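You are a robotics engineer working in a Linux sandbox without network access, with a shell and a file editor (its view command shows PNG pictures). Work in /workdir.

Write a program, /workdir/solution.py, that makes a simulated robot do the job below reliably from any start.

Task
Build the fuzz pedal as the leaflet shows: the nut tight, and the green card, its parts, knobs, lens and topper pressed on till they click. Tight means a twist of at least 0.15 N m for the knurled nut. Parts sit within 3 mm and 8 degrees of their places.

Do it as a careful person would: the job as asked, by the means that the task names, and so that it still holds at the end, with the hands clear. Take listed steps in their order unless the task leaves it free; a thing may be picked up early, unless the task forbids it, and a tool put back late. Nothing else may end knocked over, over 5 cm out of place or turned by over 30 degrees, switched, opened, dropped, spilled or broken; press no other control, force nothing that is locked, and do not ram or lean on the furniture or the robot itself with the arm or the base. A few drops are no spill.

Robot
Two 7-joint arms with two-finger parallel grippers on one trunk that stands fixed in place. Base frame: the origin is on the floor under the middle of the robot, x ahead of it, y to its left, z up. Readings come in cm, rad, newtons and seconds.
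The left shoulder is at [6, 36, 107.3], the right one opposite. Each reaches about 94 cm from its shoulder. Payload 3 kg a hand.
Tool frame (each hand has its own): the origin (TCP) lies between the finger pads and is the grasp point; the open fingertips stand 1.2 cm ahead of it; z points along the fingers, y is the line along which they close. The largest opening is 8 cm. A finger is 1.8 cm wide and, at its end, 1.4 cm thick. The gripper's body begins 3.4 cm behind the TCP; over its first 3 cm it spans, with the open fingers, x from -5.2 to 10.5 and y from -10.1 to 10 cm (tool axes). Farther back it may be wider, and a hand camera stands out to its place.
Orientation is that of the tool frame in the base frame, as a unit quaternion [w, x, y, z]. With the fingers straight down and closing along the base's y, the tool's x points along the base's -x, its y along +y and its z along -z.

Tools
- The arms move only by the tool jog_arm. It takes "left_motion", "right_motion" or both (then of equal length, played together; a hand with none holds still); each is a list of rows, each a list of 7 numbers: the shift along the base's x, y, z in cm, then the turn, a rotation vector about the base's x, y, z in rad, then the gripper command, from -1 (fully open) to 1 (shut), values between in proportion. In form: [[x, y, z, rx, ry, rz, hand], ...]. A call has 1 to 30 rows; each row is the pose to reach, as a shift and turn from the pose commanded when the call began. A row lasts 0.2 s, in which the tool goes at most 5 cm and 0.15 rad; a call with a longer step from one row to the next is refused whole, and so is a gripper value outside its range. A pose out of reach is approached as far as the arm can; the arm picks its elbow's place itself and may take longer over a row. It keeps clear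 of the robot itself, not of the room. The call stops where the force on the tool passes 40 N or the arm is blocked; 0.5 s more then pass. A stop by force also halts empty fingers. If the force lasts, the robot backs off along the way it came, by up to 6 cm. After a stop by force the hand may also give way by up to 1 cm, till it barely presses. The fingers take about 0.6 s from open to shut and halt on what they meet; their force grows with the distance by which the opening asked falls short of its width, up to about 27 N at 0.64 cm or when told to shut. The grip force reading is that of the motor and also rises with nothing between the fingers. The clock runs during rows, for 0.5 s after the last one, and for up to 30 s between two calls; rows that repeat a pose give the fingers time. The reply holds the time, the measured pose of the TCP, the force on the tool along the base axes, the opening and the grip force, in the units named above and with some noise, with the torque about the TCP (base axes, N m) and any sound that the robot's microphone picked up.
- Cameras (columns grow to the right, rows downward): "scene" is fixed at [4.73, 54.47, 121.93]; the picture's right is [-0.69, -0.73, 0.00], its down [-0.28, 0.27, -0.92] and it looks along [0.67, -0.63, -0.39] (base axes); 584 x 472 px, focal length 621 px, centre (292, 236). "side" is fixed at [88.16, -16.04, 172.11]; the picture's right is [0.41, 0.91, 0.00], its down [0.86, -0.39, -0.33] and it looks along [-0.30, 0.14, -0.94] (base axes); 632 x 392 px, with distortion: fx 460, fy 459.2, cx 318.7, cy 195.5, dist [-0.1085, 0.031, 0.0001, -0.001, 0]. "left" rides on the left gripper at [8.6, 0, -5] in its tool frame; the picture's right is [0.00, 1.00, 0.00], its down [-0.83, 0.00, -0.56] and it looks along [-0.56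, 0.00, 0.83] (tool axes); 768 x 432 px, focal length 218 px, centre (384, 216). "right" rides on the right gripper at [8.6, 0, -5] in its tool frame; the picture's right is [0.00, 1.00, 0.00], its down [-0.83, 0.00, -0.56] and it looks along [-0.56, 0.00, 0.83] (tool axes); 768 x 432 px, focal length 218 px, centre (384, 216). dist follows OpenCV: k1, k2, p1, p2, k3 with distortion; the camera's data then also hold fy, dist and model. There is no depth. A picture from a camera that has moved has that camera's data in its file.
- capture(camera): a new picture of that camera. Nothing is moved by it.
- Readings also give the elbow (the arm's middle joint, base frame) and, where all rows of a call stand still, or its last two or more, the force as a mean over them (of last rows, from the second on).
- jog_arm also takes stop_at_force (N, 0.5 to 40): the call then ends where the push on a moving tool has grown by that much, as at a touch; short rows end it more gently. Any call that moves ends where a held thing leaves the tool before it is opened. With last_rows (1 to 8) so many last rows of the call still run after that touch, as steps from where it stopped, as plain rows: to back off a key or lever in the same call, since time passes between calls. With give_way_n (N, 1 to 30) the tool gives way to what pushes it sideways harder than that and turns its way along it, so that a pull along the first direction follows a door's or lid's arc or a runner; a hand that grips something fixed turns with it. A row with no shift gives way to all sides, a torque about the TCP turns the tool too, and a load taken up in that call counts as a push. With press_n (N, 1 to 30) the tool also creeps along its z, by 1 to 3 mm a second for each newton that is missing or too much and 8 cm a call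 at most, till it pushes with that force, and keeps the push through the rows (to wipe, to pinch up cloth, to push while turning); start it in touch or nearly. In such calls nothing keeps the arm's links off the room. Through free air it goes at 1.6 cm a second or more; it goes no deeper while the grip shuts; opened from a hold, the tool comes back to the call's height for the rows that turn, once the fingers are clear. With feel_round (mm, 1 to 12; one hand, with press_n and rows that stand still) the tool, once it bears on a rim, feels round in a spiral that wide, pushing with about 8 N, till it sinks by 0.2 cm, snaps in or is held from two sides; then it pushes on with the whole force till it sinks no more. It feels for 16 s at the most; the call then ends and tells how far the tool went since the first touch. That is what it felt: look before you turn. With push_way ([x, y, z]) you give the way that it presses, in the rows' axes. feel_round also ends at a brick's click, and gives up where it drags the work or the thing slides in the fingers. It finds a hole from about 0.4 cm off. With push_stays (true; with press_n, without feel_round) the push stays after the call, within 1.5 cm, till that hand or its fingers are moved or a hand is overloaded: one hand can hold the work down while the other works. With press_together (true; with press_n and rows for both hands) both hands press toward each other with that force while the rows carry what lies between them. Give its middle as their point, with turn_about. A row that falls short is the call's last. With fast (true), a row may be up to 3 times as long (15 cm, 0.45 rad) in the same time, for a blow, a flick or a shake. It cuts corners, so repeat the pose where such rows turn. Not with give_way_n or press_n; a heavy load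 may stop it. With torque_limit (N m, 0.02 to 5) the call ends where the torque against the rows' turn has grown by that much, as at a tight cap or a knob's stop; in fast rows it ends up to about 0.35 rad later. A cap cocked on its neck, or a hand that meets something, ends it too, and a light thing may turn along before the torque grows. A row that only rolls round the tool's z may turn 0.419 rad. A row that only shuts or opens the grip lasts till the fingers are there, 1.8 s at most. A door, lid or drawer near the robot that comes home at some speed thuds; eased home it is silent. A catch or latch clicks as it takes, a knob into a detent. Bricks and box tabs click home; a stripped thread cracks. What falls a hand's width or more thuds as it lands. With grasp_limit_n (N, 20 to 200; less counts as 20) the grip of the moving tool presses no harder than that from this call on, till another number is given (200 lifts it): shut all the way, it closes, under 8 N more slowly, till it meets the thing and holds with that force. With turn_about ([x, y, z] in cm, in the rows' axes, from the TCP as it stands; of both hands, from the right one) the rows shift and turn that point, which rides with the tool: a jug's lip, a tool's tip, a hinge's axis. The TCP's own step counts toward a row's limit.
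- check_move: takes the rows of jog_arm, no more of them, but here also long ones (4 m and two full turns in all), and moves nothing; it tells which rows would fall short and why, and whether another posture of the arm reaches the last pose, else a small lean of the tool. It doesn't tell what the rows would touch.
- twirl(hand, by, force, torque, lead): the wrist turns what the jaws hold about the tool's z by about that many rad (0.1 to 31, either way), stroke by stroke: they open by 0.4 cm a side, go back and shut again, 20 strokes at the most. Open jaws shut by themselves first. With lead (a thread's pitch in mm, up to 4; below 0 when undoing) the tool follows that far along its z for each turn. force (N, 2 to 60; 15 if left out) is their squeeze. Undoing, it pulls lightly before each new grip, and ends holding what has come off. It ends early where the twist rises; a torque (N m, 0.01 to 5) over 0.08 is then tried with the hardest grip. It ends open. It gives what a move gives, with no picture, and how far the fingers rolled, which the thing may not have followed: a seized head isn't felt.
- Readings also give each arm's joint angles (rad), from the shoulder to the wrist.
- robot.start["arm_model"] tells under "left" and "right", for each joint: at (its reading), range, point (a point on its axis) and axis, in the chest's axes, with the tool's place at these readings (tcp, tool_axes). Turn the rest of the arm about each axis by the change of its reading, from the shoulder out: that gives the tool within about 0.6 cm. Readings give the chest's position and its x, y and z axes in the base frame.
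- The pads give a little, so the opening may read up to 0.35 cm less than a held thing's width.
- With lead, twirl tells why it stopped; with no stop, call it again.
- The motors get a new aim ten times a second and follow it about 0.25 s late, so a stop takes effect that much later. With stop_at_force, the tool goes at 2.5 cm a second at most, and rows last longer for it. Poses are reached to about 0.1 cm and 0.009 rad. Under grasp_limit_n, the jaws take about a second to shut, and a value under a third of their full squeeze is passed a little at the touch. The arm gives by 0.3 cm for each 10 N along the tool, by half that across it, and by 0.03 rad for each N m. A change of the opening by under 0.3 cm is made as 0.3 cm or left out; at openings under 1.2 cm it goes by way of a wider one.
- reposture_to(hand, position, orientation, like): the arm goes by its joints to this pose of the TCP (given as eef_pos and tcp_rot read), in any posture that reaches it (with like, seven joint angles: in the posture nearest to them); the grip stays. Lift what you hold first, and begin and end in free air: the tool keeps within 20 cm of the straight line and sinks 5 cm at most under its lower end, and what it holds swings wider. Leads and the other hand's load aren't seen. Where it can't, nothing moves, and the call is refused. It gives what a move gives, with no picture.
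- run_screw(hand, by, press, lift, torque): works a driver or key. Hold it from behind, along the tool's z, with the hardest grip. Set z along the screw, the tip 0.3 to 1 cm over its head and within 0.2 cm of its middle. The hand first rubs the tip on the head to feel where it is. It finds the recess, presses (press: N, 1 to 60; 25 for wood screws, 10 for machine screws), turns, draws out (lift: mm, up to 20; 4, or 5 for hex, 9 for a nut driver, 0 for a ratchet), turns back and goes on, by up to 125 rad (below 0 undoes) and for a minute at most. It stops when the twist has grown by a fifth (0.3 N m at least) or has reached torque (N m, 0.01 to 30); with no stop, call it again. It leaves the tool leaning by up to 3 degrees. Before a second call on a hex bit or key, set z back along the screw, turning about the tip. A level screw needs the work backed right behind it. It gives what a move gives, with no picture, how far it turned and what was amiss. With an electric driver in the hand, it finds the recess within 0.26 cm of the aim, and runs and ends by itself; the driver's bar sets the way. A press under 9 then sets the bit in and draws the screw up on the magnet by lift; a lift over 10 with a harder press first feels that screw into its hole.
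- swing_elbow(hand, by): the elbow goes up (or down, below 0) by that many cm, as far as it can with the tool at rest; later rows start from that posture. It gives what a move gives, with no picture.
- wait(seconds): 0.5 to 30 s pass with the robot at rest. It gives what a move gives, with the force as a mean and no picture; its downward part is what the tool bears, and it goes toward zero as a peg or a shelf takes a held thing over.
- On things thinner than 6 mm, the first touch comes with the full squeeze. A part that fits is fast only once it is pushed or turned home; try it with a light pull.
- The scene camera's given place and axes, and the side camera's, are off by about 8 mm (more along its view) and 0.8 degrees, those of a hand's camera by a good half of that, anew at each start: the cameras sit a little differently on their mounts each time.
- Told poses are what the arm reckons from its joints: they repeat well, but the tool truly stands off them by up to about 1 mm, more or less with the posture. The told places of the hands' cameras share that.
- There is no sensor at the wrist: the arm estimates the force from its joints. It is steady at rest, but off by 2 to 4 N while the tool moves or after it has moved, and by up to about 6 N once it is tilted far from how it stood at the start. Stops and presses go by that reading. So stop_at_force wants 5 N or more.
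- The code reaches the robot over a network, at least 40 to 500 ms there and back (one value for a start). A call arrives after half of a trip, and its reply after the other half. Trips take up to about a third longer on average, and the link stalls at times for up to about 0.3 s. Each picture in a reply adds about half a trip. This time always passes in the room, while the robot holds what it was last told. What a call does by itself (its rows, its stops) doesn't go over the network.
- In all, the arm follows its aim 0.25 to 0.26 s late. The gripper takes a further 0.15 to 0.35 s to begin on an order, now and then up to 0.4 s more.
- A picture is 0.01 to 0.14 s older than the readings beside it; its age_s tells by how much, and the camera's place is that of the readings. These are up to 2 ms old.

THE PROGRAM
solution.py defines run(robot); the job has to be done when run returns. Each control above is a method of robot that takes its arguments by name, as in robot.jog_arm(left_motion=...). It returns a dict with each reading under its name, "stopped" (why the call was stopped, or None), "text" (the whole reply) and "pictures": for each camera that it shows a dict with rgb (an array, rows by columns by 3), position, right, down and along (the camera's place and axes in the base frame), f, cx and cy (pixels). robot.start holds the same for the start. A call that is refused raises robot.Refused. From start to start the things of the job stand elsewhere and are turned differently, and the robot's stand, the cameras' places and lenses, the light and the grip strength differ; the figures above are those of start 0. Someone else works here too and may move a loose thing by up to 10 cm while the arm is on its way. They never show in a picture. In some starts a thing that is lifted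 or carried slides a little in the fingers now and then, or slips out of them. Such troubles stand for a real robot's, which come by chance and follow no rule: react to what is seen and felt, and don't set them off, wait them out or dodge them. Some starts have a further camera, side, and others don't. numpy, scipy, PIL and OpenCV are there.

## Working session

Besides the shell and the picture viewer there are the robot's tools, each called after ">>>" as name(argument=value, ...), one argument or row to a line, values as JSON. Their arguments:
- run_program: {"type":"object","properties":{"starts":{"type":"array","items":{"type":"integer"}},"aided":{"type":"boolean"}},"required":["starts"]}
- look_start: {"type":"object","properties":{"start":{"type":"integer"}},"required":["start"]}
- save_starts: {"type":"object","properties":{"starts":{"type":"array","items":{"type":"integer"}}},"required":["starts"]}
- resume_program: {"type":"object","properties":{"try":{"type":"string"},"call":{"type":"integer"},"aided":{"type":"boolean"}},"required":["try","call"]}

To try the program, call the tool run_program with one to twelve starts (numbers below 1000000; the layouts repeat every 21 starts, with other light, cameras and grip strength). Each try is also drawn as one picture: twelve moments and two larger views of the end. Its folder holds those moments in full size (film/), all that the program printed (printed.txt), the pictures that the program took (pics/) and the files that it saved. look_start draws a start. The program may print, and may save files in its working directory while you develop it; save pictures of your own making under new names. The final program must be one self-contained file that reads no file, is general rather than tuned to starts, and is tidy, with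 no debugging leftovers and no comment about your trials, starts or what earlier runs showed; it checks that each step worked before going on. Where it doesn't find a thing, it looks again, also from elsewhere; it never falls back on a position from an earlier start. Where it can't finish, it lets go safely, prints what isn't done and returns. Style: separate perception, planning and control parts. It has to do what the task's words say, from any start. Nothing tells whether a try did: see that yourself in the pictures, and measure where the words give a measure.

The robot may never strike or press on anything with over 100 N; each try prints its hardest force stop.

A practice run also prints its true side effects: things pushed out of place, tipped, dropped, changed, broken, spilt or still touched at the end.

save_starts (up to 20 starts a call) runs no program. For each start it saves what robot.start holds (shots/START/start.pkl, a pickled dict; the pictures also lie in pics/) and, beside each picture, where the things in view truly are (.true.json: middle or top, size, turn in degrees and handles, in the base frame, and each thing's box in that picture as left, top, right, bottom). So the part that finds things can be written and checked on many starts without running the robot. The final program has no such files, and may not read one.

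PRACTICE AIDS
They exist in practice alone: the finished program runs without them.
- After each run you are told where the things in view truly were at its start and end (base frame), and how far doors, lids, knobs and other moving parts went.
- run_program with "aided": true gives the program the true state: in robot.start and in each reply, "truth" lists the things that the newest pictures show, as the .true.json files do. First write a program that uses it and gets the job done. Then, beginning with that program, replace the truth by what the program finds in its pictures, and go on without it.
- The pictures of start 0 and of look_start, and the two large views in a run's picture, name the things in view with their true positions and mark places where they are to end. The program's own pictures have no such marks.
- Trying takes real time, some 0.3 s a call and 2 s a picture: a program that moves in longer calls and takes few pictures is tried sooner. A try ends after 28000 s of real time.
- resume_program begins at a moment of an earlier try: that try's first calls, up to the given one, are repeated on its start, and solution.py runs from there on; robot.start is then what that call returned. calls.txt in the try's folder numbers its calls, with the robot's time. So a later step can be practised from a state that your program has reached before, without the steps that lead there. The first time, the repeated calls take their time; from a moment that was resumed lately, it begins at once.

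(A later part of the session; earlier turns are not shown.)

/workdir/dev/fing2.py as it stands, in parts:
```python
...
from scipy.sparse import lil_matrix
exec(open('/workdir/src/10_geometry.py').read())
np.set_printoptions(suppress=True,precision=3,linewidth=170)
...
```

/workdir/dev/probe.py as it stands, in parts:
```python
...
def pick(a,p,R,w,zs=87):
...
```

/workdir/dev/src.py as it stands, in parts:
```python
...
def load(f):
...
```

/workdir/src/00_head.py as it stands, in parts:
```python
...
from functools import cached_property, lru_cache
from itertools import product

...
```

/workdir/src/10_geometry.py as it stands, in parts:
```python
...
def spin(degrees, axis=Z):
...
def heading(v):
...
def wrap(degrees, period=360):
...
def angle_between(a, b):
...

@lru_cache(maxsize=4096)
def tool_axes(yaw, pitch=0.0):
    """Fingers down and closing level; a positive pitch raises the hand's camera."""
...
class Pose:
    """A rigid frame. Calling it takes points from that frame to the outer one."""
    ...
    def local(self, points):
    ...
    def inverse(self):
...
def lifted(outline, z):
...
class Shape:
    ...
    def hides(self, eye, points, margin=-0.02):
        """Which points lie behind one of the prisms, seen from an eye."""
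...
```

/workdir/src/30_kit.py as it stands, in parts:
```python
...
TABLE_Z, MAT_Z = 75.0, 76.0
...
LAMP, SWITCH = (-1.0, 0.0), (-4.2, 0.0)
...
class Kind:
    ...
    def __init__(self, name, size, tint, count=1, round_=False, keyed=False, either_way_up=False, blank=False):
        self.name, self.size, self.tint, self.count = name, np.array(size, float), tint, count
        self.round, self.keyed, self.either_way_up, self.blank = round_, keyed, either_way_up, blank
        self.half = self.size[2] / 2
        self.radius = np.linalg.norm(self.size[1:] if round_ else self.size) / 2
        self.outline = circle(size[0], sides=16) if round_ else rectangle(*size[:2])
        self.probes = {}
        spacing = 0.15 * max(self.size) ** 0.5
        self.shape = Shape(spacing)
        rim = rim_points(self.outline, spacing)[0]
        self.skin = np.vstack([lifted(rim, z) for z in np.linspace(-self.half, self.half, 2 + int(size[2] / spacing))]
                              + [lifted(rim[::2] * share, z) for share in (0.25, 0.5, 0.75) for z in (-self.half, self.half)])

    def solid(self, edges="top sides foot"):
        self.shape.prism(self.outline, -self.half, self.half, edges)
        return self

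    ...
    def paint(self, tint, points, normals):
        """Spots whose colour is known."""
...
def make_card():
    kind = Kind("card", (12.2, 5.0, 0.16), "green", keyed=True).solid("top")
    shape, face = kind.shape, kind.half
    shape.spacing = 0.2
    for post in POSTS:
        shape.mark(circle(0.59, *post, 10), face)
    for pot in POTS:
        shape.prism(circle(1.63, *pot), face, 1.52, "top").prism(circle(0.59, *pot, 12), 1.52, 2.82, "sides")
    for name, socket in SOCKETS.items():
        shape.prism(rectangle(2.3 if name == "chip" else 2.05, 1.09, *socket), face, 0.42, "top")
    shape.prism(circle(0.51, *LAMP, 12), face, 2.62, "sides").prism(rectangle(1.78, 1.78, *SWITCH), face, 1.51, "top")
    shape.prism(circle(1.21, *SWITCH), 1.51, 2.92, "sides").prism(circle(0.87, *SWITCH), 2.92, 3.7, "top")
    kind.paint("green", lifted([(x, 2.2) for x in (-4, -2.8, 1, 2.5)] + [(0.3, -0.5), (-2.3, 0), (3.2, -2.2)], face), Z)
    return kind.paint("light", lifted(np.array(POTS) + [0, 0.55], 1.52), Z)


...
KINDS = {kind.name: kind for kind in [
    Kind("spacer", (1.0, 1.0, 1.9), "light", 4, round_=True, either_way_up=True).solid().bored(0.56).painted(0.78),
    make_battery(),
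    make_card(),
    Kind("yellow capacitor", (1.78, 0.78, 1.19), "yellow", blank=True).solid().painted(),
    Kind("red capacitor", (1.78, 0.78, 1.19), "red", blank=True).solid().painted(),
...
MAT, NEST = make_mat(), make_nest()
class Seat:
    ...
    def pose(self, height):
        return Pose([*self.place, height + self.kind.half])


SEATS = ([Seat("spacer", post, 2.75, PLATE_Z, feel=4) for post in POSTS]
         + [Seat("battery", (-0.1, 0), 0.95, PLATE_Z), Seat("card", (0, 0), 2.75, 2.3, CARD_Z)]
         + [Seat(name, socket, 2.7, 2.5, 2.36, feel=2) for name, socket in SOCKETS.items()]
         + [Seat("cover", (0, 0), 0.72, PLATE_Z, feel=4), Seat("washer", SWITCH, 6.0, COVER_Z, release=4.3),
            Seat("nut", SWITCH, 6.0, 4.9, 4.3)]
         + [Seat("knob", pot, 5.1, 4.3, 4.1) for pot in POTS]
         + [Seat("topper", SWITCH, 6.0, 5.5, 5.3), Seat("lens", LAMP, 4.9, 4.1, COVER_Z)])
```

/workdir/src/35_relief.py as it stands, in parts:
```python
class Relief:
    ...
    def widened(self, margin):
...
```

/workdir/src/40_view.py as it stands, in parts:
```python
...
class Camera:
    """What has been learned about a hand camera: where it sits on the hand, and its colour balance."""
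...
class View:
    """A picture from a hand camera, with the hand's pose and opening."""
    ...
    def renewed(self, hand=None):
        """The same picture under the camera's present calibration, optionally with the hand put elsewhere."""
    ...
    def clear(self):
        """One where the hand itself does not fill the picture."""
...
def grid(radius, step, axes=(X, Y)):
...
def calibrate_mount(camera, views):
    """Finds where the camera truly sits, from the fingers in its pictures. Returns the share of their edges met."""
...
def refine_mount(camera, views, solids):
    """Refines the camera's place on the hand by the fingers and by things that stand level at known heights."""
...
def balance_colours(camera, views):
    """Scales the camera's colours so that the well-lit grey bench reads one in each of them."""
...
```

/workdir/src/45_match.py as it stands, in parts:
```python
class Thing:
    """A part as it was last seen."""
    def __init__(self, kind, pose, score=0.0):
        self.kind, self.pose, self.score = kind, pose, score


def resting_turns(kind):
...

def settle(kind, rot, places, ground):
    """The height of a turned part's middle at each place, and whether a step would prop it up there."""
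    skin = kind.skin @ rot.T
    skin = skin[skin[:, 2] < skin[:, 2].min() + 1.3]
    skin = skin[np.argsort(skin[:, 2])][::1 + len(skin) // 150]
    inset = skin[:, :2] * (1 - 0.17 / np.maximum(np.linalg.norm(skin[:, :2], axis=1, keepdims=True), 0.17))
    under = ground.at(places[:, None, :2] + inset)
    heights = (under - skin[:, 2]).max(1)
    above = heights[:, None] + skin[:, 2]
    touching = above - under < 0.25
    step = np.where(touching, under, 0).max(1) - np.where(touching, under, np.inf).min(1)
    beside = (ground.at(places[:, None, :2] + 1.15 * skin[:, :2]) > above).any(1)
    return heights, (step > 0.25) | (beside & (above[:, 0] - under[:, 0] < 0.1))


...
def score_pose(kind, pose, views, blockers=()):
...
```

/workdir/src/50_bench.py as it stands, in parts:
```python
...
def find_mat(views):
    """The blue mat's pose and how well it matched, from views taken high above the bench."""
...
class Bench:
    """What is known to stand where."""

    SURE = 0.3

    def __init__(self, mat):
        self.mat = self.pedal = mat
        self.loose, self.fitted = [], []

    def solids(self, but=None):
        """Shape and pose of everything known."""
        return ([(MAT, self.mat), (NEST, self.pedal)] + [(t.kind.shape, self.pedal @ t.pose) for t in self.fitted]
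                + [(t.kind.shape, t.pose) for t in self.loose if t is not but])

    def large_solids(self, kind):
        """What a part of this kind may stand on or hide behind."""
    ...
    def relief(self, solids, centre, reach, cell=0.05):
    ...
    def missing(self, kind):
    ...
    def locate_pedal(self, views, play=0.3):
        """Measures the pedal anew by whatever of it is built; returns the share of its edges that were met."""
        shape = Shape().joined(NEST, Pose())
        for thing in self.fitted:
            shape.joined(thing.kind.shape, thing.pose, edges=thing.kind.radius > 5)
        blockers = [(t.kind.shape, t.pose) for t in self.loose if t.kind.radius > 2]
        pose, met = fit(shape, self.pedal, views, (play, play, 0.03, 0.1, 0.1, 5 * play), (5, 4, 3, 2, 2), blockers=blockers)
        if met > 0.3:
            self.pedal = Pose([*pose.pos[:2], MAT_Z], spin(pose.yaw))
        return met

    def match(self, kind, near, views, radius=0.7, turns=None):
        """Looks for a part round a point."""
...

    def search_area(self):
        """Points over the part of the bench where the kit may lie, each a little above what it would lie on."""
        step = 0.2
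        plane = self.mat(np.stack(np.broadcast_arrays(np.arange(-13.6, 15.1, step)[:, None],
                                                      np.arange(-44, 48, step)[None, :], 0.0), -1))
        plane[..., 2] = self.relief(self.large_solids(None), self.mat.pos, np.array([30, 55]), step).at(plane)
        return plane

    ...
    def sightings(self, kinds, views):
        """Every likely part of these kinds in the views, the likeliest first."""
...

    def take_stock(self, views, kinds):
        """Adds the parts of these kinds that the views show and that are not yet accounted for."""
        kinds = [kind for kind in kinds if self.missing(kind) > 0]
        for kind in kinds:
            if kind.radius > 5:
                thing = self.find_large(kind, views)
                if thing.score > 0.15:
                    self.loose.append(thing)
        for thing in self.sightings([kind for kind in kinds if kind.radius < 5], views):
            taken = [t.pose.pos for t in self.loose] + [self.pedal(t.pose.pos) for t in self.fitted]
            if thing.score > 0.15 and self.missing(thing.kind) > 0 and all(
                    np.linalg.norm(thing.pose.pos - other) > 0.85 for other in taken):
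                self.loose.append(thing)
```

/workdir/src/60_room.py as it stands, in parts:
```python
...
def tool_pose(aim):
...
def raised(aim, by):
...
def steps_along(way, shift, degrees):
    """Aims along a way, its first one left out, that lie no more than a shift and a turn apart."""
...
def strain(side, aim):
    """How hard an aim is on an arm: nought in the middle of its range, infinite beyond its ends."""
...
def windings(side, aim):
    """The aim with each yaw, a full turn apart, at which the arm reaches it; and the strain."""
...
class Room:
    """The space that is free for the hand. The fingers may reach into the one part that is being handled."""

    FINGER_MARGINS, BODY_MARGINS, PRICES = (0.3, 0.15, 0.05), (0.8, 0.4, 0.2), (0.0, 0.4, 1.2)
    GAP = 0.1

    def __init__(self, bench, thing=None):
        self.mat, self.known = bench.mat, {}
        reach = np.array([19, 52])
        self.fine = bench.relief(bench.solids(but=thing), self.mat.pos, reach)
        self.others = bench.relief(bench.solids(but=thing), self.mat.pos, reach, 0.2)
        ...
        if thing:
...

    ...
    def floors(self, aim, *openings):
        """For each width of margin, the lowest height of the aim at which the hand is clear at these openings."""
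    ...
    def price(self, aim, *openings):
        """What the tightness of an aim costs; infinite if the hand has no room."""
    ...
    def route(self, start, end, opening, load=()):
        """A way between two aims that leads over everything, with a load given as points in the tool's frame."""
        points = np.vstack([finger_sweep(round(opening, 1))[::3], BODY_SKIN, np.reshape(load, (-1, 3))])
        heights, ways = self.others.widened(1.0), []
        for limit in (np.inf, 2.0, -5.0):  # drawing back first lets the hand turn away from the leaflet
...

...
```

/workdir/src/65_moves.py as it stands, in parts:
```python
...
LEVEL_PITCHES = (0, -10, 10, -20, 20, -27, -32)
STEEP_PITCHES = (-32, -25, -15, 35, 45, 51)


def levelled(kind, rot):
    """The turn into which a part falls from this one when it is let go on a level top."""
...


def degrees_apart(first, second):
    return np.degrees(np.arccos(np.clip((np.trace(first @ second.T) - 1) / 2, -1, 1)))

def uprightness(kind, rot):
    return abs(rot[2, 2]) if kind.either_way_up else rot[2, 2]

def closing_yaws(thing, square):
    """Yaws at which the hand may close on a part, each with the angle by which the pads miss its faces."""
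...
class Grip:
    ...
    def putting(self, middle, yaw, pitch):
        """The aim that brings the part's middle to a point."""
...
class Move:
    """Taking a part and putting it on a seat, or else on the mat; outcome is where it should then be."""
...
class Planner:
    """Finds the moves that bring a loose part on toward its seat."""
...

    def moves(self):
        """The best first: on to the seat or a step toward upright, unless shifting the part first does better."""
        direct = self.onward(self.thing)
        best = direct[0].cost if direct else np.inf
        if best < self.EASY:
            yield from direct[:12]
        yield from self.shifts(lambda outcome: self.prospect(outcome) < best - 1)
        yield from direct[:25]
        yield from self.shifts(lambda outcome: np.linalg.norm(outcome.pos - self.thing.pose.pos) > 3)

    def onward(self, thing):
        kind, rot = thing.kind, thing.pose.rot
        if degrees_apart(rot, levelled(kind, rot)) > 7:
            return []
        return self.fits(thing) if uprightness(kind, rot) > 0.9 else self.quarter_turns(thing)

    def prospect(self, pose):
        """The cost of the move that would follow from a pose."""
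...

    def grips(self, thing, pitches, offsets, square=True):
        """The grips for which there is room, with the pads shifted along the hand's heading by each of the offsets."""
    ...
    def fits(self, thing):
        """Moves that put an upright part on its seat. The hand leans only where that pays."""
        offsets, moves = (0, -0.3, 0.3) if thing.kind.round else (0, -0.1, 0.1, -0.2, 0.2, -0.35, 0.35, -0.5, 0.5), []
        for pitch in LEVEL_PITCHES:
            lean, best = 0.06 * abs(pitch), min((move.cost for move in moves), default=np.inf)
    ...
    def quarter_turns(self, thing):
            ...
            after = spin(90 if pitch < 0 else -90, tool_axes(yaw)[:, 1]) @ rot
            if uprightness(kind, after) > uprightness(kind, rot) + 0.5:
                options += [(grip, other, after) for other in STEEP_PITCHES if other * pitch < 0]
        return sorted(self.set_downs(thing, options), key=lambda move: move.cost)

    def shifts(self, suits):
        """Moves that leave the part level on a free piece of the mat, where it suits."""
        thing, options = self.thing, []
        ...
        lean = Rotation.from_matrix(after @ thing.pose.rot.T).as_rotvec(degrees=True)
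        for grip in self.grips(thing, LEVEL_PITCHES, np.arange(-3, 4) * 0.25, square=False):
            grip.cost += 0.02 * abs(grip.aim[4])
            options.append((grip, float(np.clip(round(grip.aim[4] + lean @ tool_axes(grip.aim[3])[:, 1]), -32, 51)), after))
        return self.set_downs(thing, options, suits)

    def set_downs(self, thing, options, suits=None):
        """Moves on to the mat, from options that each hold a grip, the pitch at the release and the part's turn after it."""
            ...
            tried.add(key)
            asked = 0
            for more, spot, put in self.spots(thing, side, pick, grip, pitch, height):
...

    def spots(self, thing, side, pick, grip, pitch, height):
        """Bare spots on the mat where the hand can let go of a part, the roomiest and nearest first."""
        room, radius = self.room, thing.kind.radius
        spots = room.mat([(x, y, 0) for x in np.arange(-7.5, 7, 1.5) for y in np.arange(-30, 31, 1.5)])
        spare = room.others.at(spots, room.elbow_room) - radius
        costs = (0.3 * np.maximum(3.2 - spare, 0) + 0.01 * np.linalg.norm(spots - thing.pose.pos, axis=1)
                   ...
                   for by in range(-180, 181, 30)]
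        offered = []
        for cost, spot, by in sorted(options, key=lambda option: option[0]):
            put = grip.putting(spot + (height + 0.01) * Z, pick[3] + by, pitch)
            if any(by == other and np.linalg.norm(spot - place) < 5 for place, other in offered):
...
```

```bash
cd /workdir; python3 - <<'E'
p='src/60_room.py'; s=open(p).read()
s=s.replace("(0.3, 0.15, 0.05), (0.8, 0.4, 0.2)","(0.28, 0.16, 0.04), (0.8, 0.4, 0.2)")
s=s.replace("self.fine = bench.relief(bench.solids(but=thing), self.mat.pos, reach)","self.fine = bench.relief(bench.solids(but=thing), self.mat.pos, reach, 0.04)")
s=s.replace("heights, ways = self.others.widened(1.0), []","heights, ways = np.maximum(self.others.widened(1.0), MAT_Z + 1.2), []")
open(p,'w').write(s)

p='src/65_moves.py'; s=open(p).read()
a=s.index('    def moves(self'); b=s.index('    def onward(')
s=s[:a]+'''    def moves(self):
        """The best first: on to the seat or a step toward upright, unless shifting the part first does better."""
        direct = self.onward(self.thing)[:20]
        best = direct[0].cost if direct else np.inf
        yield from (move for move in direct if move.cost < self.EASY)
        later = [(move.cost, move) for move in direct if move.cost >= self.EASY]
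        for move in self.shifts():
            after = min((step.cost for step in self.onward(Thing(self.thing.kind, move.outcome))), default=np.inf)
            if after < min(best - 1, self.EASY):
                yield move
            else:
                later.append((after + 1, move))
        yield from (move for _, move in sorted(later, key=lambda pair: pair[0]))

'''+s[b:]
a=s.index('    def prospect('); b=s.index('    def grips(')
s=s[:a]+s[b:]
s=s.replace('''        offsets, moves = (0, -0.3, 0.3) if thing.kind.round else (0, -0.1, 0.1, -0.2, 0.2, -0.35, 0.35, -0.5, 0.5), []
''','''        offsets, moves = (0, -0.3, 0.3) if thing.kind.round else OFFSETS, []
''')
s=s.replace('''STEEP_PITCHES =''','''OFFSETS = (0, -0.1, 0.1, -0.2, 0.2, -0.35, 0.35, -0.5, 0.5, -0.75, 0.75)
STEEP_PITCHES =''')
s=s.replace("LEVEL_PITCHES, np.arange(-3, 4) * 0.25, square","LEVEL_PITCHES, OFFSETS, square")
s=s.replace('''    def shifts(self, suits):
        """Moves that leave the part level on a free piece of the mat, where it suits."""''','''    def shifts(self):
        """Moves that leave the part level on a free piece of the mat."""''')
s=s.replace("return self.set_downs(thing, options, suits)","return self.set_downs(thing, options, 10)")
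s=s.replace("self.set_downs(thing, options), key","self.set_downs(thing, options, 3), key")
s=s.replace("def set_downs(self, thing, options, suits=None):","def set_downs(self, thing, options, choices):")
a=s.index('            asked = 0'); b=s.index('    def spots(')
s=s[:a]+'''            for more, spot, put in islice(self.spots(side, grip, pick[3], pitch, height), max(2, choices // len(tried))):
                yield Move(cost + more, side, grip, pick, put, Pose(spot + resting * Z, spin(put[3] - pick[3]) @ after))

'''+s[b:]
s=s.replace("def spots(self, thing, side, pick, grip, pitch, height):","def spots(self, side, grip, yaw, pitch, height):")
s=s.replace("room, radius = self.room, thing.kind.radius\n","room, thing = self.room, grip.thing\n").replace("room.elbow_room) - radius","room.elbow_room) - thing.kind.radius")
s=s.replace("pick[3] + by, pitch)","yaw + by, pitch)").replace("        offered = []\n","        offered = [(thing.pose.pos, 0)] if pitch == grip.aim[4] == 0 else []\n")
s+='''

def plan_looks(bench, target, earlier, hand, height=10.5):
    """Arms and aims from which a hand camera sees a point well, and from a new side; the best first."""
    room, options = Room(bench), []
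    for yaw, pitch, back in product(range(-180, 180, 30), (25, 5, -15), (2.0, 5.0, 8.0)):
        rot = tool_axes(yaw, pitch)
        aim = np.array([*(target + back * tool_axes(yaw)[:, 0] + height * Z - rot @ CAMERA_MOUNT.pos), yaw, pitch])
        aim[2] = max(aim[2], room.floors(aim, 8)[0] + 1.0, MAT_Z + 4.0)
        eye = tool_pose(aim)(CAMERA_MOUNT.pos)
        ray = target - eye
        if 5 < angle_between(ray, rot[:, 2]) < 46 and ray @ rot[:, 0] < 0:
            hidden = any(shape.hides(pose.local(eye), pose.local([target + 0.5 * Z]))[0] for shape, pose in bench.solids()
                         if max(len(shape.corners[0]), 0) and np.ptp(shape.corners[0]) > 5)
            cost = 0.2 * np.linalg.norm(ray) + 0.012 * angle_between(ray, -Z) + 2 * hidden
            cost += sum(2.5 * np.exp(-(angle_between(ray, target - view.eye.pos) / 35) ** 2) for view in earlier)
            options += [(cost + effort + (0.002 * abs(wound[3] - hand.aim[3]) if side == hand.side else 0.7), side, wound)
                        for side in SHOULDERS for wound, effort in windings(side, aim)]
    return room, [option[1:] for option in sorted(options, key=lambda option: option[0])]


def plan_presses(bench, seat, hand):
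    """Arms and aims at which the fingertips bear on a seated part, once it is home, and on nothing else."""
    kind, room, options = seat.kind, Room(bench), []
    spot, opening = kind.press
    room = Room(bench, next(t for t in bench.loose if t.kind is kind and seat.holds(bench.pedal.inverse() @ t.pose)))
    top = (bench.pedal @ seat.pose(seat.home))(spot)
    for yaw, shift in product(range(0, 360, 180 if opening else 30), grid(0 if opening else 0.6, 0.15)):
        aim = np.array([*(top + bench.pedal.rot @ shift + FINGERTIP * Z), bench.pedal.yaw + yaw, 0])
        cost = room.price(aim, opening) + 1.5 * np.linalg.norm(shift)
        options += [(cost + effort + (0.002 * abs(wound[3] - hand.aim[3]) if side == hand.side else 0.5), side, wound)
                    for side in SHOULDERS for wound, effort in windings(side, aim) if cost < np.inf]
    return [option[1:] for option in sorted(options, key=lambda option: option[0])]
'''
s=s.replace('''for shape, pose in bench.solids()
                         if max(len(shape.corners[0]), 0) and np.ptp(shape.corners[0]) > 5)''','''for shape, pose in bench.large_solids(thing_kind))''')
s=s.replace("def plan_looks(bench, target, earlier, hand, height=10.5):","def plan_looks(bench, target, kind, earlier, hand, height=10.5):").replace("thing_kind","kind")
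s=s.replace('''def plan_presses(bench, seat, hand):''','''def plan_presses(bench, thing, seat, hand):''').replace('''    kind, room, options = seat.kind, Room(bench), []
    spot, opening = kind.press
    room = Room(bench, next(t for t in bench.loose if t.kind is kind and seat.holds(bench.pedal.inverse() @ t.pose)))
''','''    room, options = Room(bench, thing), []
    spot, opening = thing.kind.press
''')
open(p,'w').write(s)

p='src/00_head.py'; s=open(p).read()
s=s.replace("import product","import islice, product"); open(p,'w').write(s)

p='src/30_kit.py'; s=open(p).read()
s=s.replace('''        self.probes = {}
''','''        self.press = (self.half * Z, 0.0)  # where fingertips push it home, and how far apart they are
        self.probes = {}
''')
s=s.replace('''    kind.paint("green", lifted([(x, 2.2)''','''    kind.press = (np.array([*LAMP, 0.42]), 2.0)
    kind.paint("green", lifted([(x, 2.2)''')
s=s.replace('''        return Pose([*self.place, height + self.kind.half])
''','''        return Pose([*self.place, height + self.kind.half])

    def holds(self, pose):
        """Whether a part at this pose, in the pedal's frame, sits here the right way round."""
        kind, off = self.kind, pose.pos - self.pose(self.rest).pos
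        askew = abs(wrap(pose.yaw, 360 if kind.keyed else 180)) * (kind.keyed or not kind.round)
        return (np.linalg.norm(off[:2]) < 0.25 and off[2] < max(0.25, (self.entry - self.rest) / 2)
                and kind.uprightness(pose.rot) > 0.99 and askew < 5)
''')
s=s.replace('''    def solid(self, edges''','''    def uprightness(self, rot):
        return abs(rot[2, 2]) if self.either_way_up else rot[2, 2]

    def twin(self, rot, like):
        """Of the turns in which the part looks as it does in this one, the one nearest to another."""
        flips = [np.eye(3)] + [spin(180, X)] * (self.blank or self.either_way_up)
        spins = [0] if self.keyed else range(0, 360, 5 if self.round else 180)
        return max((rot @ flip @ spin(angle) for flip in flips for angle in spins), key=lambda r: np.sum(r * like))

    def solid(self, edges''')
open(p,'w').write(s)
p='src/65_moves.py'; s=open(p).read()
a=s.index('def uprightness'); b=s.index('def closing_yaws'); s=s[:a]+s[b:]
s=s.replace("uprightness(kind, rot)","kind.uprightness(rot)").replace("uprightness(kind, after)","kind.uprightness(after)")
open(p,'w').write(s)

p='src/45_match.py'; s=open(p).read()
s=s.replace('''        self.kind, self.pose, self.score = kind, pose, score
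''','''        self.kind, self.pose, self.score = kind, pose, score
        self.views, self.clicked = [], False
''')
s+='''

def measure_load(kind, held, view):
    """How a part lies in the fingers, given how it should; and how well the picture bears that out."""
    pose, _ = fit(kind.shape, view.hand @ held, [view], (0.2, 0.03, 0.2, 1, 6, 4 if kind.keyed else 1), (6, 4, 3, 2, 2),
                  view.hand.rot)
    return view.hand.inverse() @ pose, score_pose(kind, pose, [view])
'''
open(p,'w').write(s)

p='src/50_bench.py'; s=open(p).read()
s=s.replace('''    SURE = 0.3

''','')
s=s.replace('''    def search_area(self)''','''    def recognise(self, thing, views, seat):
        """The part as the views show it near its last known pose, or on its seat; what does not show is kept."""
        kind, solids = thing.kind, self.large_solids(thing.kind)
        starts = [(thing.pose, (0.15, 0.15, 0.02, 0, 0, 5))]
        if np.linalg.norm(self.pedal.local(thing.pose.pos)[:2] - seat.place) < 0.8:
            rot = levelled(kind, thing.pose.rot)
            starts = [(Pose(self.pedal(seat.pose(height).pos), rot), (0.1, 0.1, 0.1, 2, 2, 5))
                      for height in (seat.rest, seat.entry, seat.home or seat.rest)]
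        poses = [fit(kind.shape, pose, views, play, blockers=solids)[0] for pose, play in starts]
        found = [Thing(kind, pose, score_pose(kind, pose, views, solids) + 0.03) for pose in poses]
        turns = [spin(thing.pose.yaw + half + more) for half in (0, 180) for more in range(-12, 13, 3)] if kind.radius > 5 else None
        best = max(found + [self.match(kind, thing.pose.pos, views, 0.8, turns)], key=lambda seen: seen.score)
        return Thing(kind, Pose(best.pose.pos, kind.twin(best.pose.rot, thing.pose.rot)), best.score)

    def search_area(self)''')
s=s.replace('''    def take_stock(self, views, kinds):
        """Adds the parts of these kinds that the views show and that are not yet accounted for."""''','''    def take_stock(self, views, kinds, least=0.15, refuted=()):
        """Adds the parts of these kinds that the views show and that are not yet accounted for."""''')
s=s.replace("if thing.score > 0.15:","if thing.score > least:").replace("if thing.score > 0.15 and","if thing.score > least and")
s=s.replace("taken = [t.pose.pos for t in self.loose] +","taken = [t.pose.pos for t in [*self.loose, *refuted]] +")
s=s.replace("for thing in self.sightings([kind for kind in kinds if kind.radius < 5], views):","small = [kind for kind in kinds if kind.radius < 5]\n        for thing in self.sightings(small, views) if small else ():")
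s=s.replace("blockers = [(t.kind.shape, t.pose) for t in self.loose if t.kind.radius > 2]","blockers = [(t.kind.shape, t.pose) for t in self.loose if np.linalg.norm(t.pose.pos - self.pedal.pos) < 15]")
open(p,'w').write(s)

# levelled belongs to perception's helpers
p='src/65_moves.py'; s=open(p).read()
a=s.index('def levelled'); b=s.index('def degrees_apart'); c=s.index('def closing_yaws'); lev=s[a:b]; deg=s[b:c]; s=s[:a]+s[c:]; open(p,'w').write(s)
p='src/45_match.py'; s=open(p).read(); s=s.replace('def settle(',lev+'def settle('); open(p,'w').write(s)
p='src/10_geometry.py'; s=open(p).read(); s=s.replace('@lru_cache(maxsize=4096)',deg+'@lru_cache(maxsize=4096)'); open(p,'w').write(s)
E
cat > src/70_control.py <<'E'
# ---------------------------------------------------------------------------
# Control
# ---------------------------------------------------------------------------

class Mishap(Exception):
    """A move did not go as planned; the step can be tried again."""


class Unfinished(Exception):
    """The job cannot go on."""


class Hand:
    """One arm, steered by aims. It keeps track of the pose last commanded, since all rows count from that."""

    def __init__(self, robot, side):
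        self.robot, self.side, self.camera = robot, side, Camera()
        self.opening, self.heard = 8.0, ""
        self.read(robot.start)
        self.stay(0.0)

    def read(self, reply):
        w, x, y, z = reply[f"{self.side}_tcp_rot"]
        self.measured = Pose(reply[f"{self.side}_eef_pos"], Rotation.from_quat([x, y, z, w]).as_matrix())
        self.width = reply[f"{self.side}_width"]
        self.heard += str(reply.get("heard") or "")
        return reply

    def stay(self, about_yaw):
        """Takes the hand to be commanded to where it stands."""
        self.commanded, rot = self.measured, self.measured.rot
        yaw = about_yaw + wrap(heading(rot[:, 1]) - 90 - about_yaw)
        self.aim = np.array([*self.measured.pos, yaw, np.degrees(np.arcsin(rot[2, 0]))])

    def rows(self, aims):
        rows, last = [], np.zeros(3)
        for aim in aims:
            short = Rotation.from_matrix(tool_axes(*aim[3:]) @ self.commanded.rot.T).as_rotvec()
            long = short * (1 - 2 * np.pi / max(np.linalg.norm(short), 1e-9))
            last = long if short.any() and np.linalg.norm(long - last) < np.linalg.norm(short - last) else short
            rows.append([*(aim[:3] - self.commanded.pos).tolist(), *last.tolist(), 1 - float(self.opening) / 4])
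        return {f"{self.side}_motion": rows}

    def reaches(self, way):
        return "fall short" not in self.robot.check_move(**self.rows(steps_along([self.aim, *way], 100, 45)[:30]))["text"]

    def follow(self, aims, **options):
        """Runs through some aims, a row each. Returns why the arm was stopped, if it was."""
        for first in range(0, len(aims), 22):
            part = aims[first:first + 22]
            stopped = self.read(self.robot.jog_arm(**self.rows(part), **options))["stopped"]
            if stopped:
                nearest = min(part, key=lambda aim: degrees_apart(tool_axes(*aim[3:]), self.measured.rot))
                self.stay(nearest[3])
                return stopped
            self.aim, self.commanded = np.array(part[-1]), tool_pose(part[-1])
        return None

    def travel(self, way, pace=4.2):
        """Goes through free air, coming to rest at each corner of the way."""
        aims = [aim for a, b in zip([self.aim, *way], way) for aim in steps_along([a, b], pace, 7.5) + [b]]
        if stopped := self.follow(aims + aims[-1:]):
            raise Mishap(stopped)
        if np.linalg.norm(self.measured.pos - self.commanded.pos) > 0.12:
            self.commanded = Pose(self.measured.pos, self.commanded.rot)
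        if degrees_apart(self.measured.rot, self.commanded.rot) > 0.8:
            self.commanded = Pose(self.commanded.pos, self.measured.rot)

    def creep(self, aim, pace, force):
        """Goes straight to an aim in short rows, unless a push grows to a force first. Returns whether one did."""
        sent, rot = self.commanded, tool_axes(*aim[3:])
        stopped = self.follow(steps_along([self.aim, aim], pace, 1.0) + [aim], stop_at_force=force)
        if stopped and "as was asked" in stopped and degrees_apart(sent.rot, rot) < 0.1:
            self.aim = np.array([*aim[:2], self.measured.pos[2], *aim[3:]])
            self.commanded = tool_pose(self.aim)
        return bool(stopped)

    def hold_still(self, rows, **options):
        motion = [[0.0] * 6 + [1 - float(self.opening) / 4]] * rows
        return self.read(self.robot.jog_arm(**{f"{self.side}_motion": motion}, **options))

    def open_to(self, opening):
        self.opening = opening
        self.hold_still(3)

    def feel_round(self, reach):
        """Presses a held part down lightly, feeling round for its way in."""
        self.hold_still(6, press_n=8, feel_round=reach, push_way=[0, 0, -1])
        self.stay(self.aim[3])

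    def twirl(self, by, torque):
        """Turns a nut down its thread. Returns whether the twist has risen to the torque."""
        reply = self.read(self.robot.twirl(hand=self.side, by=by, torque=torque, lead=1.0))
        self.stay(self.aim[3])
        self.opening = self.width
        return "rose to the torque" in str(reply["stopped"])

    def look(self):
        view = View(self.robot.capture(camera=self.side)["pictures"][self.side], self.camera, self.width)
        self.commanded = Pose((self.commanded.pos + view.hand.pos) / 2, self.commanded.rot)
        return view
E
cat > src/80_job.py <<'E'
# ---------------------------------------------------------------------------
# The job
# ---------------------------------------------------------------------------

OVERVIEW = {"left": np.array([50.0, 18, 104, 0, 0]), "right": np.array([50.0, -22, 104, 0, 0])}
PARKING = {"left": np.array([42.0, 52, 102, 0, 0]), "right": np.array([42.0, -52, 102, 0, 0])}
SURVEY_ROWS = {"left": (38, 26, 14), "right": (-3, -16, -29)}
SURE, LIKELY = 0.3, 0.18
HOVER = 3.5
NUT_TORQUE = 0.25


class Job:
    """Works through the seats with one arm over the bench at a time."""

    def __init__(self, robot):
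        self.hands = {side: Hand(robot, side) for side in SHOULDERS}
        self.hand, self.bench = self.hands["left"], None

    # Getting about

    def park(self, hand):
        goal = PARKING[hand.side]
        if np.abs(hand.aim - goal).max() > 1:
            way = Room(self.bench).route(hand.aim, goal, hand.opening) if self.bench and hand.aim[2] < 100 else [goal]
            hand.travel(way)

    def use(self, side):
        if self.hand.side != side:
            self.park(self.hand)
            self.hand = self.hands[side]
        return self.hand

    def go(self, room, options, opening):
        """Takes a hand to the first of some aims, each given with its arm, that it can reach."""
        for side, aim in options[:15]:
            hand = self.use(side)
            way = room.route(hand.aim, aim, max(opening, hand.opening))
            if hand.reaches(way):
                hand.travel(way[:1]) if hand.aim[2] < way[0][2] - 0.5 else None
                hand.opening = opening
                hand.travel(way[1:] or way)
                return aim
        raise Mishap("no arm reaches there")

    # Looking

    def sweep(self, side, yaw=0, pitch=20, height=17):
        """Pictures of one arm's half of the bench."""
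        views, room = [], Room(self.bench)
        for x, opening, rows in ((-8, 8.0, SURVEY_ROWS[side]), (3, 3.0, SURVEY_ROWS[side][::-1])):
            for y in rows:
                eye, options = self.bench.mat([x, y, height]), []
                for back in range(0, 20, 2):
                    aim = np.array([*(eye - tool_axes(yaw, pitch) @ CAMERA_MOUNT.pos - back * X), yaw, pitch])
                    if strain(side, aim) < 0.9 and room.floors(aim, opening)[0] < aim[2] - 0.5:
                        options.append((side, aim))
                if options:
                    self.go(room, options, opening)
                    views.append(self.hand.look())
        return views

    def survey(self):
        """Finds the mat, learns how the hand cameras sit, and takes stock of the kit."""
        views = {}
        for side, hand in self.hands.items():
            hand.travel([OVERVIEW[side]])
        for side, hand in self.hands.items():
            views[side] = [hand.look()]
            balance_colours(hand.camera, views[side])
        mat, score = find_mat(views["left"] + views["right"])
        if score < 0.1:
            raise Unfinished("the mat is not in sight")
        self.park(self.hands["right"])
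        self.bench = bench = Bench(mat)
        bench.loose = [Thing(KINDS["cover"], mat @ Pose([0, y, 4])) for y in (10, 19)]  # keeps the hands high for now
        close = {side: self.sweep(side) for side in SHOULDERS}
        bench.loose = []
        for side, hand in self.hands.items():
            calibrate_mount(hand.camera, views[side] + close[side])
            balance_colours(hand.camera, views[side] + close[side])
        both = [view.renewed() for view in close["left"] + close["right"]]
        bench.mat = bench.pedal = fit(MAT, mat, both, (1, 1, 0, 0, 0, 2), (12, 8, 5, 3, 2))[0]
        bench.locate_pedal(both)
        bench.take_stock(both, [KINDS["card"], KINDS["cover"]])
        for side, hand in self.hands.items():
            refine_mount(hand.camera, [view.renewed() for view in views[side] + close[side]], bench.solids())
        both = [view.renewed() for view in both]
        bench.locate_pedal(both)
        bench.take_stock(both, KINDS.values())

    def look_at(self, target, kind, earlier=(), height=10.5):
        self.go(*plan_looks(self.bench, target, kind, earlier, self.hand, height), 8.0)
        return self.hand.look()

    def inspect(self, thing, seat):
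        """Looks at a part from close by, from more sides while in doubt. Returns whether it is there."""
        at_pedal = np.linalg.norm(self.bench.pedal.local(thing.pose.pos)[:2]) < 8
        thing.views = []
        for count in (1, 2, 3):
            thing.views.append(self.look_at(thing.pose.pos, thing.kind, thing.views))
            if at_pedal and count == 1:
                continue
            seen = self.bench.recognise(thing, thing.views, seat)
            if seen.score > SURE or count > 1 and seen.score < 0:
                break
        if seen.score > LIKELY:
            thing.pose = seen.pose
        thing.score = seen.score
        if at_pedal:
            self.bench.locate_pedal(thing.views, 0.15)
        return seen.score > LIKELY

    def searches(self, kind, lost):
        """Sets of views in which to seek a part: round where it was lost, then of the whole bench from more sides."""
        sides = sorted(SHOULDERS, key=lambda side: side != self.hand.side)
        if lost:
            yield lost.views
            yield lost.views + [self.look_at(lost.pose.pos, kind, lost.views, 17)]
        for yaw, pitch, height in ((0, 20, 17), (50, 15, 13), (-50, 15, 13)):
            for side in sides:
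                yield self.sweep(side, yaw, pitch, height)

    def find(self, seat, thing):
        """A loose part for a seat, freshly seen: the given one if it is still there."""
        kind, bench, refuted = seat.kind, self.bench, []

        def nearest():
            return min((t for t in bench.loose if t.kind is kind), default=None,
                       key=lambda t: np.linalg.norm(t.pose.pos - bench.pedal.pos) - 40 * min(t.score, SURE))

        thing = thing if thing in bench.loose else nearest()
        if thing and self.inspect(thing, seat):
            return thing
        if thing:
            bench.loose.remove(thing)
            refuted.append(thing)
        for stage, views in enumerate(self.searches(kind, thing)):
            for _ in range(3):
                bench.take_stock(views, [kind], 0.15 if thing and stage < 2 else 0.0, refuted)
                other = nearest()
                if not other or thing and stage == 0 and bench.missing(kind):
                    break
                if self.inspect(other, seat):
                    return other
                bench.loose.remove(other)
                refuted.append(other)
        raise Unfinished(f"no {kind.name} is to be found")

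    # Handling

    def approach(self, thing, seat):
        """Plans a move, brings the hand over the part and corrects the move by a last look."""
        for _ in range(3):
            planner = Planner(self.bench, thing, seat, self.hand.side)
            move = next((move for move in islice(planner.moves(), 40) if self.can_make(move, planner.room)), None)
            if not move:
                raise Mishap(f"the {thing.kind.name} cannot be taken where it lies")
            self.go(Room(self.bench), [(move.side, raised(move.pick, HOVER + thing.kind.half))], move.grip.opening)
            view = self.hand.look()
            thing.views = thing.views[-2:] + [view]
            seen = self.bench.recognise(thing, thing.views, seat)
            if score_pose(thing.kind, seen.pose, [view]) < min(0.05, thing.score - 0.3):
                raise Mishap(f"the {thing.kind.name} is no longer there")
            change, thing.pose = seen.pose @ thing.pose.inverse(), seen.pose
            corrected = np.array([*change(move.pick[:3])[:2], move.pick[2], move.pick[3] + change.yaw, move.pick[4]])
            if np.linalg.norm(change(move.pick[:3]) - move.pick[:3]) < 0.2 and degrees_apart(change.rot, np.eye(3)) < 10:
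                move.pick = corrected
                return move, planner
        raise Mishap(f"the pictures of the {thing.kind.name} disagree")

    def can_make(self, move, room):
        hand, over = self.use(move.side), raised(move.pick, HOVER)
        return hand.reaches(room.route(hand.aim, over, 8)[1:] + [move.pick, over, raised(move.put, HOVER), move.put])

    def advance(self, thing, seat):
        """Makes one move with a part: on to its seat, or to where and how it is easier to take."""
        move, planner = self.approach(thing, seat)
        hand, grip, kind = self.hand, move.grip, thing.kind
        hand.travel([raised(move.pick, hand.aim[2] - move.pick[2])])
        if hand.creep(move.pick, 0.25, 8) and hand.aim[2] > move.pick[2] + 0.15:
            raise Mishap(f"the fingers met something beside the {kind.name}")
        hand.open_to(0.0)
        if not (grip.width - 0.35 if move.seat else min(kind.size) / 2) < hand.width < grip.width + 0.3:
            hand.open_to(grip.opening)
            raise Mishap(f"the fingers missed the {kind.name}")
        hand.heard, thing.clicked = "", False
        above = seat.entry - seat.release + 1.5 if move.seat else 1.5
        self.carry(grip, planner.room, raised(move.put, above))
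        if move.seat:
            self.insert(move, planner)
        else:
            self.set_down(grip, move.put)
            thing.pose = move.outcome

    def carry(self, grip, room, aim):
        hand, thing = self.hand, grip.thing
        try:
            hand.travel(room.route(hand.aim, aim, grip.width, grip.held(thing.kind.skin)), 3.0)
            if hand.width < min(thing.kind.size) / 2:
                raise Mishap(f"the {thing.kind.name} slipped out")
        finally:
            thing.pose = hand.measured @ grip.held

    def set_down(self, grip, aim):
        self.hand.creep(aim, 0.15, 9)
        self.let_go(grip, grip.release + 0.4)

    def let_go(self, grip, opening):
        hand = self.hand
        grip.thing.pose = hand.measured @ grip.held
        hand.open_to(min(max(opening, hand.width + 0.5), 8))
        hand.travel([raised(hand.aim, 1.0 + 2 * grip.thing.kind.half)], 1.0)

    def insert(self, move, planner):
        """Lowers the held part on to its seat, feeling for the way in where it does not sink at once."""
        hand, grip, seat, thing = self.hand, move.grip, move.seat, move.grip.thing
        view = hand.look()
        held, score = measure_load(thing.kind, grip.held, view)
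        thing.pose = view.hand @ held
        self.bench.locate_pedal([view], 0.1)
        target = self.bench.pedal @ seat.pose(seat.release)
        put = grip.putting(target.pos, move.put[3] + target.yaw - planner.pedal.yaw, move.put[4])
        hand.travel([raised(put, seat.entry - seat.release + 0.4)], 0.6)
        for _ in range(3):
            stopped = hand.creep(put, 0.12, 7)
            if hand.measured.pos[2] < put[2] + 0.2 and seat.entry - seat.release > 0.3:
                break
            hand.feel_round(seat.feel)
            put = np.array([*hand.aim[:2], put[2], *hand.aim[3:]])
            if hand.measured.pos[2] < put[2] + 0.15:
                break
        self.let_go(grip, grip.release)
        thing.clicked = "snap" in hand.heard

    def press(self, thing, seat):
        """Pushes a seated part home with the fingertips. Returns whether it clicked."""
        options = [(side, raised(aim, 0.7)) for side, aim in plan_presses(self.bench, thing, seat, self.hand)]
        over = self.go(Room(self.bench), options, thing.kind.press[1])
        hand = self.hand
        hand.heard = ""
        for force in (19, 6):
            hand.creep(raised(over, -1.8), 0.07, force)
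            if "snap" in hand.heard:
                break
        proud = hand.measured.pos[2] - (over[2] - 0.7)
        hand.travel([raised(over, 2.5)], 1.0)
        if "snap" not in hand.heard and thing.kind.blank and proud < 0.17:  # it went down without a catch: its top is below
            thing.pose = Pose(thing.pose.pos, thing.pose.rot @ spin(180, X))
        return "snap" in hand.heard

    def tighten(self, thing, seat):
        """Runs the nut down its thread until it is tight."""
        for _ in range(10):
            middle = self.bench.pedal([*seat.place, seat.home + 0.5 + FINGERTIP])
            options = [(cost + 0.5 * (side != self.hand.side), side, aim) for side in SHOULDERS for yaw in (45, 225)
                       for aim, cost in windings(side, np.array([*middle, self.bench.pedal.yaw + yaw, 0]))
                       if strain(side, aim - [0, 0, 0, 90, 0]) < np.inf]
            options = [(side, raised(aim, 1.5)) for _, side, aim in sorted(options, key=lambda option: option[0])]
            over = self.go(Room(self.bench), options, thing.kind.size[0] + 0.8)
            if self.hand.creep(raised(over, -1.5), 0.2, 8):
                raise Mishap("the fingers met something beside the nut")
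            tight = self.hand.twirl(2 * np.pi, NUT_TORQUE)
            self.hand.travel([raised(self.hand.aim, 2.0)], 1.0)
            if tight:
                return True
        return False

    def install(self, seat):
        """Brings a part to its seat and makes it fast, looking at it before and after each move."""
        bench, thing, doubted = self.bench, None, False
        for _ in range(24):
            try:
                thing = self.find(seat, thing)
                if doubted or not seat.holds(bench.pedal.inverse() @ thing.pose):
                    doubted = False
                    self.advance(thing, seat)
                elif seat.home is None or thing.clicked or (self.tighten if seat.kind.name == "nut" else self.press)(thing, seat):
                    bench.loose.remove(thing)
                    bench.fitted.append(Thing(seat.kind, seat.pose(seat.home or seat.rest)))
                    return
                else:
                    doubted = True
            except Mishap as mishap:
                print(f"Trying again: {mishap}.")
                self.recover()
        raise Unfinished(f"the {seat.kind.name} would not go on")

    def recover(self):
        """Puts down whatever the hand holds and lifts it clear."""
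        hand = self.hand
        if hand.opening == 0 and hand.width > 0.2:
            hand.creep(raised(hand.aim, TABLE_Z - hand.aim[2]), 0.2, 7)
            hand.open_to(min(hand.width + 0.8, 8))
        hand.follow(steps_along([hand.aim, raised(hand.aim, 4.0)], 1.0, 5))


def run(robot):
    job, done = Job(robot), 0
    try:
        job.survey()
        for seat in SEATS:
            job.install(seat)
            done += 1
        print("The pedal is built.")
    except (Unfinished, Mishap, robot.Refused) as problem:
        print(f"Stopped: {problem}. Not done: {', '.join(seat.kind.name for seat in SEATS[done:])}.")
        job.recover()
    job.park(job.hand)
E
cat > dev/build.py <<'E'
import glob,sys,re
parts=[open(f).read().strip('\n') for f in sorted(glob.glob('/workdir/src/*.py'))]
s='\n\n\n'.join(parts)+'\n'
if len(sys.argv)>1: s+='\n'+''.join(open('/workdir/dev/%s.py'%n).read() for n in sys.argv[1:])
open('/workdir/solution.py','w').write(s); compile(s,'solution.py','exec'); print(s.count('\n'),'lines')
E
cat > dev/trace.py <<'E'
import time as _time, pickle as _pickle, traceback as _tb
_S=dict(t=0,truth={},job=None,n=0,views=[])
def _log(*a): print(f"[{_S['n']} {_S['t']:.0f}s]",*a,flush=True)
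def _m(p): b=_S['job'].bench; return '('+','.join(f'{v:.2f}' for v in (b.pedal.local(p[:3]) if b else p[:3]))+')'
def _aim(a): return _m(a)+f'y{a[3]:.0f}p{a[4]:.0f}'
def _th(t): return f'{t.kind.name} {_m(t.pose.pos)} yaw{t.pose.yaw:.0f} t{t.pose.tilt:.0f} s{t.score:.2f}'
def _true(kind,pos):
    T=[t for t in _S['truth'] if kind.name.split()[-1] in t['name']]
    if not T: return ''
    t=min(T,key=lambda t:np.linalg.norm(np.array(t['centre'])[:2]-pos[:2]))
    return f" TRUE d{(np.array(t['centre'])-pos).round(1).tolist()} y{wrap(t['yaw']+90):.0f} t{t['tilt']}"
class _Robot:
    def __init__(s,r): s._r=r; s.start=r.start; s.Refused=r.Refused
    def __getattr__(s,name):
        f=getattr(s._r,name)
        def call(**k):
            r=f(**k); _S['n']+=1; _S['t']=r.get('time',_S['t'])
            if name=='capture' and r.get('truth') is not None: _S['truth']=r['truth']
            side=k.get('hand') or ('left' if 'left_motion' in k else 'right')
            if name=='check_move':
                if 'fall short' in r['text']: _log('   short',r['text'].split('(',1)[1][:70])
            elif name!='capture' and (r.get('stopped') or r.get('heard') or 'feel_round' in k or 'out of reach' in r['text'] or name=='twirl'):
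                x=[l for l in r['text'].split('\n') if 'since the first' in l or 'rolled' in l or 'out of reach' in l]
                _log('   ',name[:3],'feel' if 'feel_round' in k else k.get('stop_at_force',''),_m(np.array(r[side+'_eef_pos'])),'F',np.round(r[side+'_wrist_force']).tolist(),f"w{r[side+'_width']}",r.get('heard') or '',
                     str(r.get('stopped')).replace("the force on the tool changed by as much as was asked; the commanded pose now lies on the row's line",'touch')[:90],[l.split(':')[-1] for l in x] or '', f"Tz{r[side+'_torque'][2]}" if name=='twirl' else '')
            return r
        return call
def _wrap(owner,name,after=None,before=None):
    f=owner[name] if isinstance(owner,dict) else getattr(owner,name)
    def g(*a,**k):
        if before: before(*a,**k)
        r=f(*a,**k)
        if after: after(r,*a,**k)
        return r
    owner.__setitem__(name,g) if isinstance(owner,dict) else setattr(owner,name,g)
def _save(job,tag):
    b=job.bench; P=lambda p:(p.pos,p.rot); L=lambda ts:[(t.kind.name,P(t.pose),t.score) for t in ts]
    _pickle.dump(dict(mat=P(b.mat),pedal=P(b.pedal),loose=L(b.loose),fitted=L(b.fitted),side=job.hand.side,n=_S['n'],
        hands={s:(P(h.camera.mount),h.camera.gain,h.aim,P(h.commanded),h.opening) for s,h in job.hands.items()}),open(f'state_{tag}.pkl','wb'))
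def _restore(job,f):
    d=_pickle.load(open(f,'rb')); b=job.bench=Bench(Pose(*d['mat'])); b.pedal=Pose(*d['pedal'])
    b.loose,b.fitted=([Thing(KINDS[n],Pose(*p),s) for n,p,s in d[k]] for k in('loose','fitted')); job.hand=job.hands[d['side']]
    for s,(m,g,a,c,o) in d['hands'].items():
        h=job.hands[s]; h.camera.mount,h.camera.gain,h.aim,h.commanded,h.opening=Pose(*m),g,a,Pose(*c),o
def _looked(v,h): _S['views'].append((_S['n'],h.side,v.opening)); v.n=_S['n']; _pickle.dump(_S['views'],open('views.pkl','wb'))
_wrap(Hand,'look',_looked)
_wrap(Job,'__init__',lambda r,j,*a:_S.update(job=j))
_wrap(Job,'survey',lambda r,j:_log('mat',j.bench.mat.pos.round(2),f'{j.bench.mat.yaw:.2f}','pedal',j.bench.pedal.pos.round(2),f'{j.bench.pedal.yaw:.2f}','missing',[k.name for k in KINDS.values() if j.bench.missing(k)],'low',[_th(t) for t in j.bench.loose if t.score<.25]))
_wrap(Job,'install',before=lambda j,s:(_log('=====',len(j.bench.fitted),s.kind.name,f'cpu{_time.process_time():.0f}'),_save(j,len(j.bench.fitted))))
_wrap(Job,'inspect',lambda r,j,t,s:_log(' see' if r else ' NOT',_th(t),f'v{len(t.views)}',_true(t.kind,t.pose.pos)))
_wrap(Job,'sweep',before=lambda j,*a:_log(' sweep',*a))
def _appr(r,j,t,s):
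    m=r[0]; g=m.grip; _log(' FIT' if m.seat else ' MAT',m.side[0],f'c{m.cost:.1f} d{g.depth:.2f} p{g.price:.1f} w{g.width:.2f}',_aim(m.pick),'>',_aim(m.put),_true(t.kind,t.pose.pos))
_wrap(Job,'approach',_appr)
def _load(r,kind,held,view):
    h,s=r; _log(f'  load d{(h.pos-held.pos).round(2).tolist()} r{Rotation.from_matrix(h.rot@held.rot.T).as_rotvec(degrees=True).round(1).tolist()} s{s:.2f} w{view.opening}',_true(kind,(view.hand@held).pos))
_wrap(globals(),'measure_load',_load)
_wrap(Job,'let_go',before=lambda j,g,o:_log('  let go',_m((j.hand.measured@g.held).pos-g.thing.kind.half*Z)))
_run=run
def run(robot):
    try: _run(_Robot(robot))
    except Exception: _log(_tb.format_exc()[-1500:])
    _log('END',f'cpu{_time.process_time():.0f}')
E
python3 dev/build.py trace
```

```text
1880 lines
```

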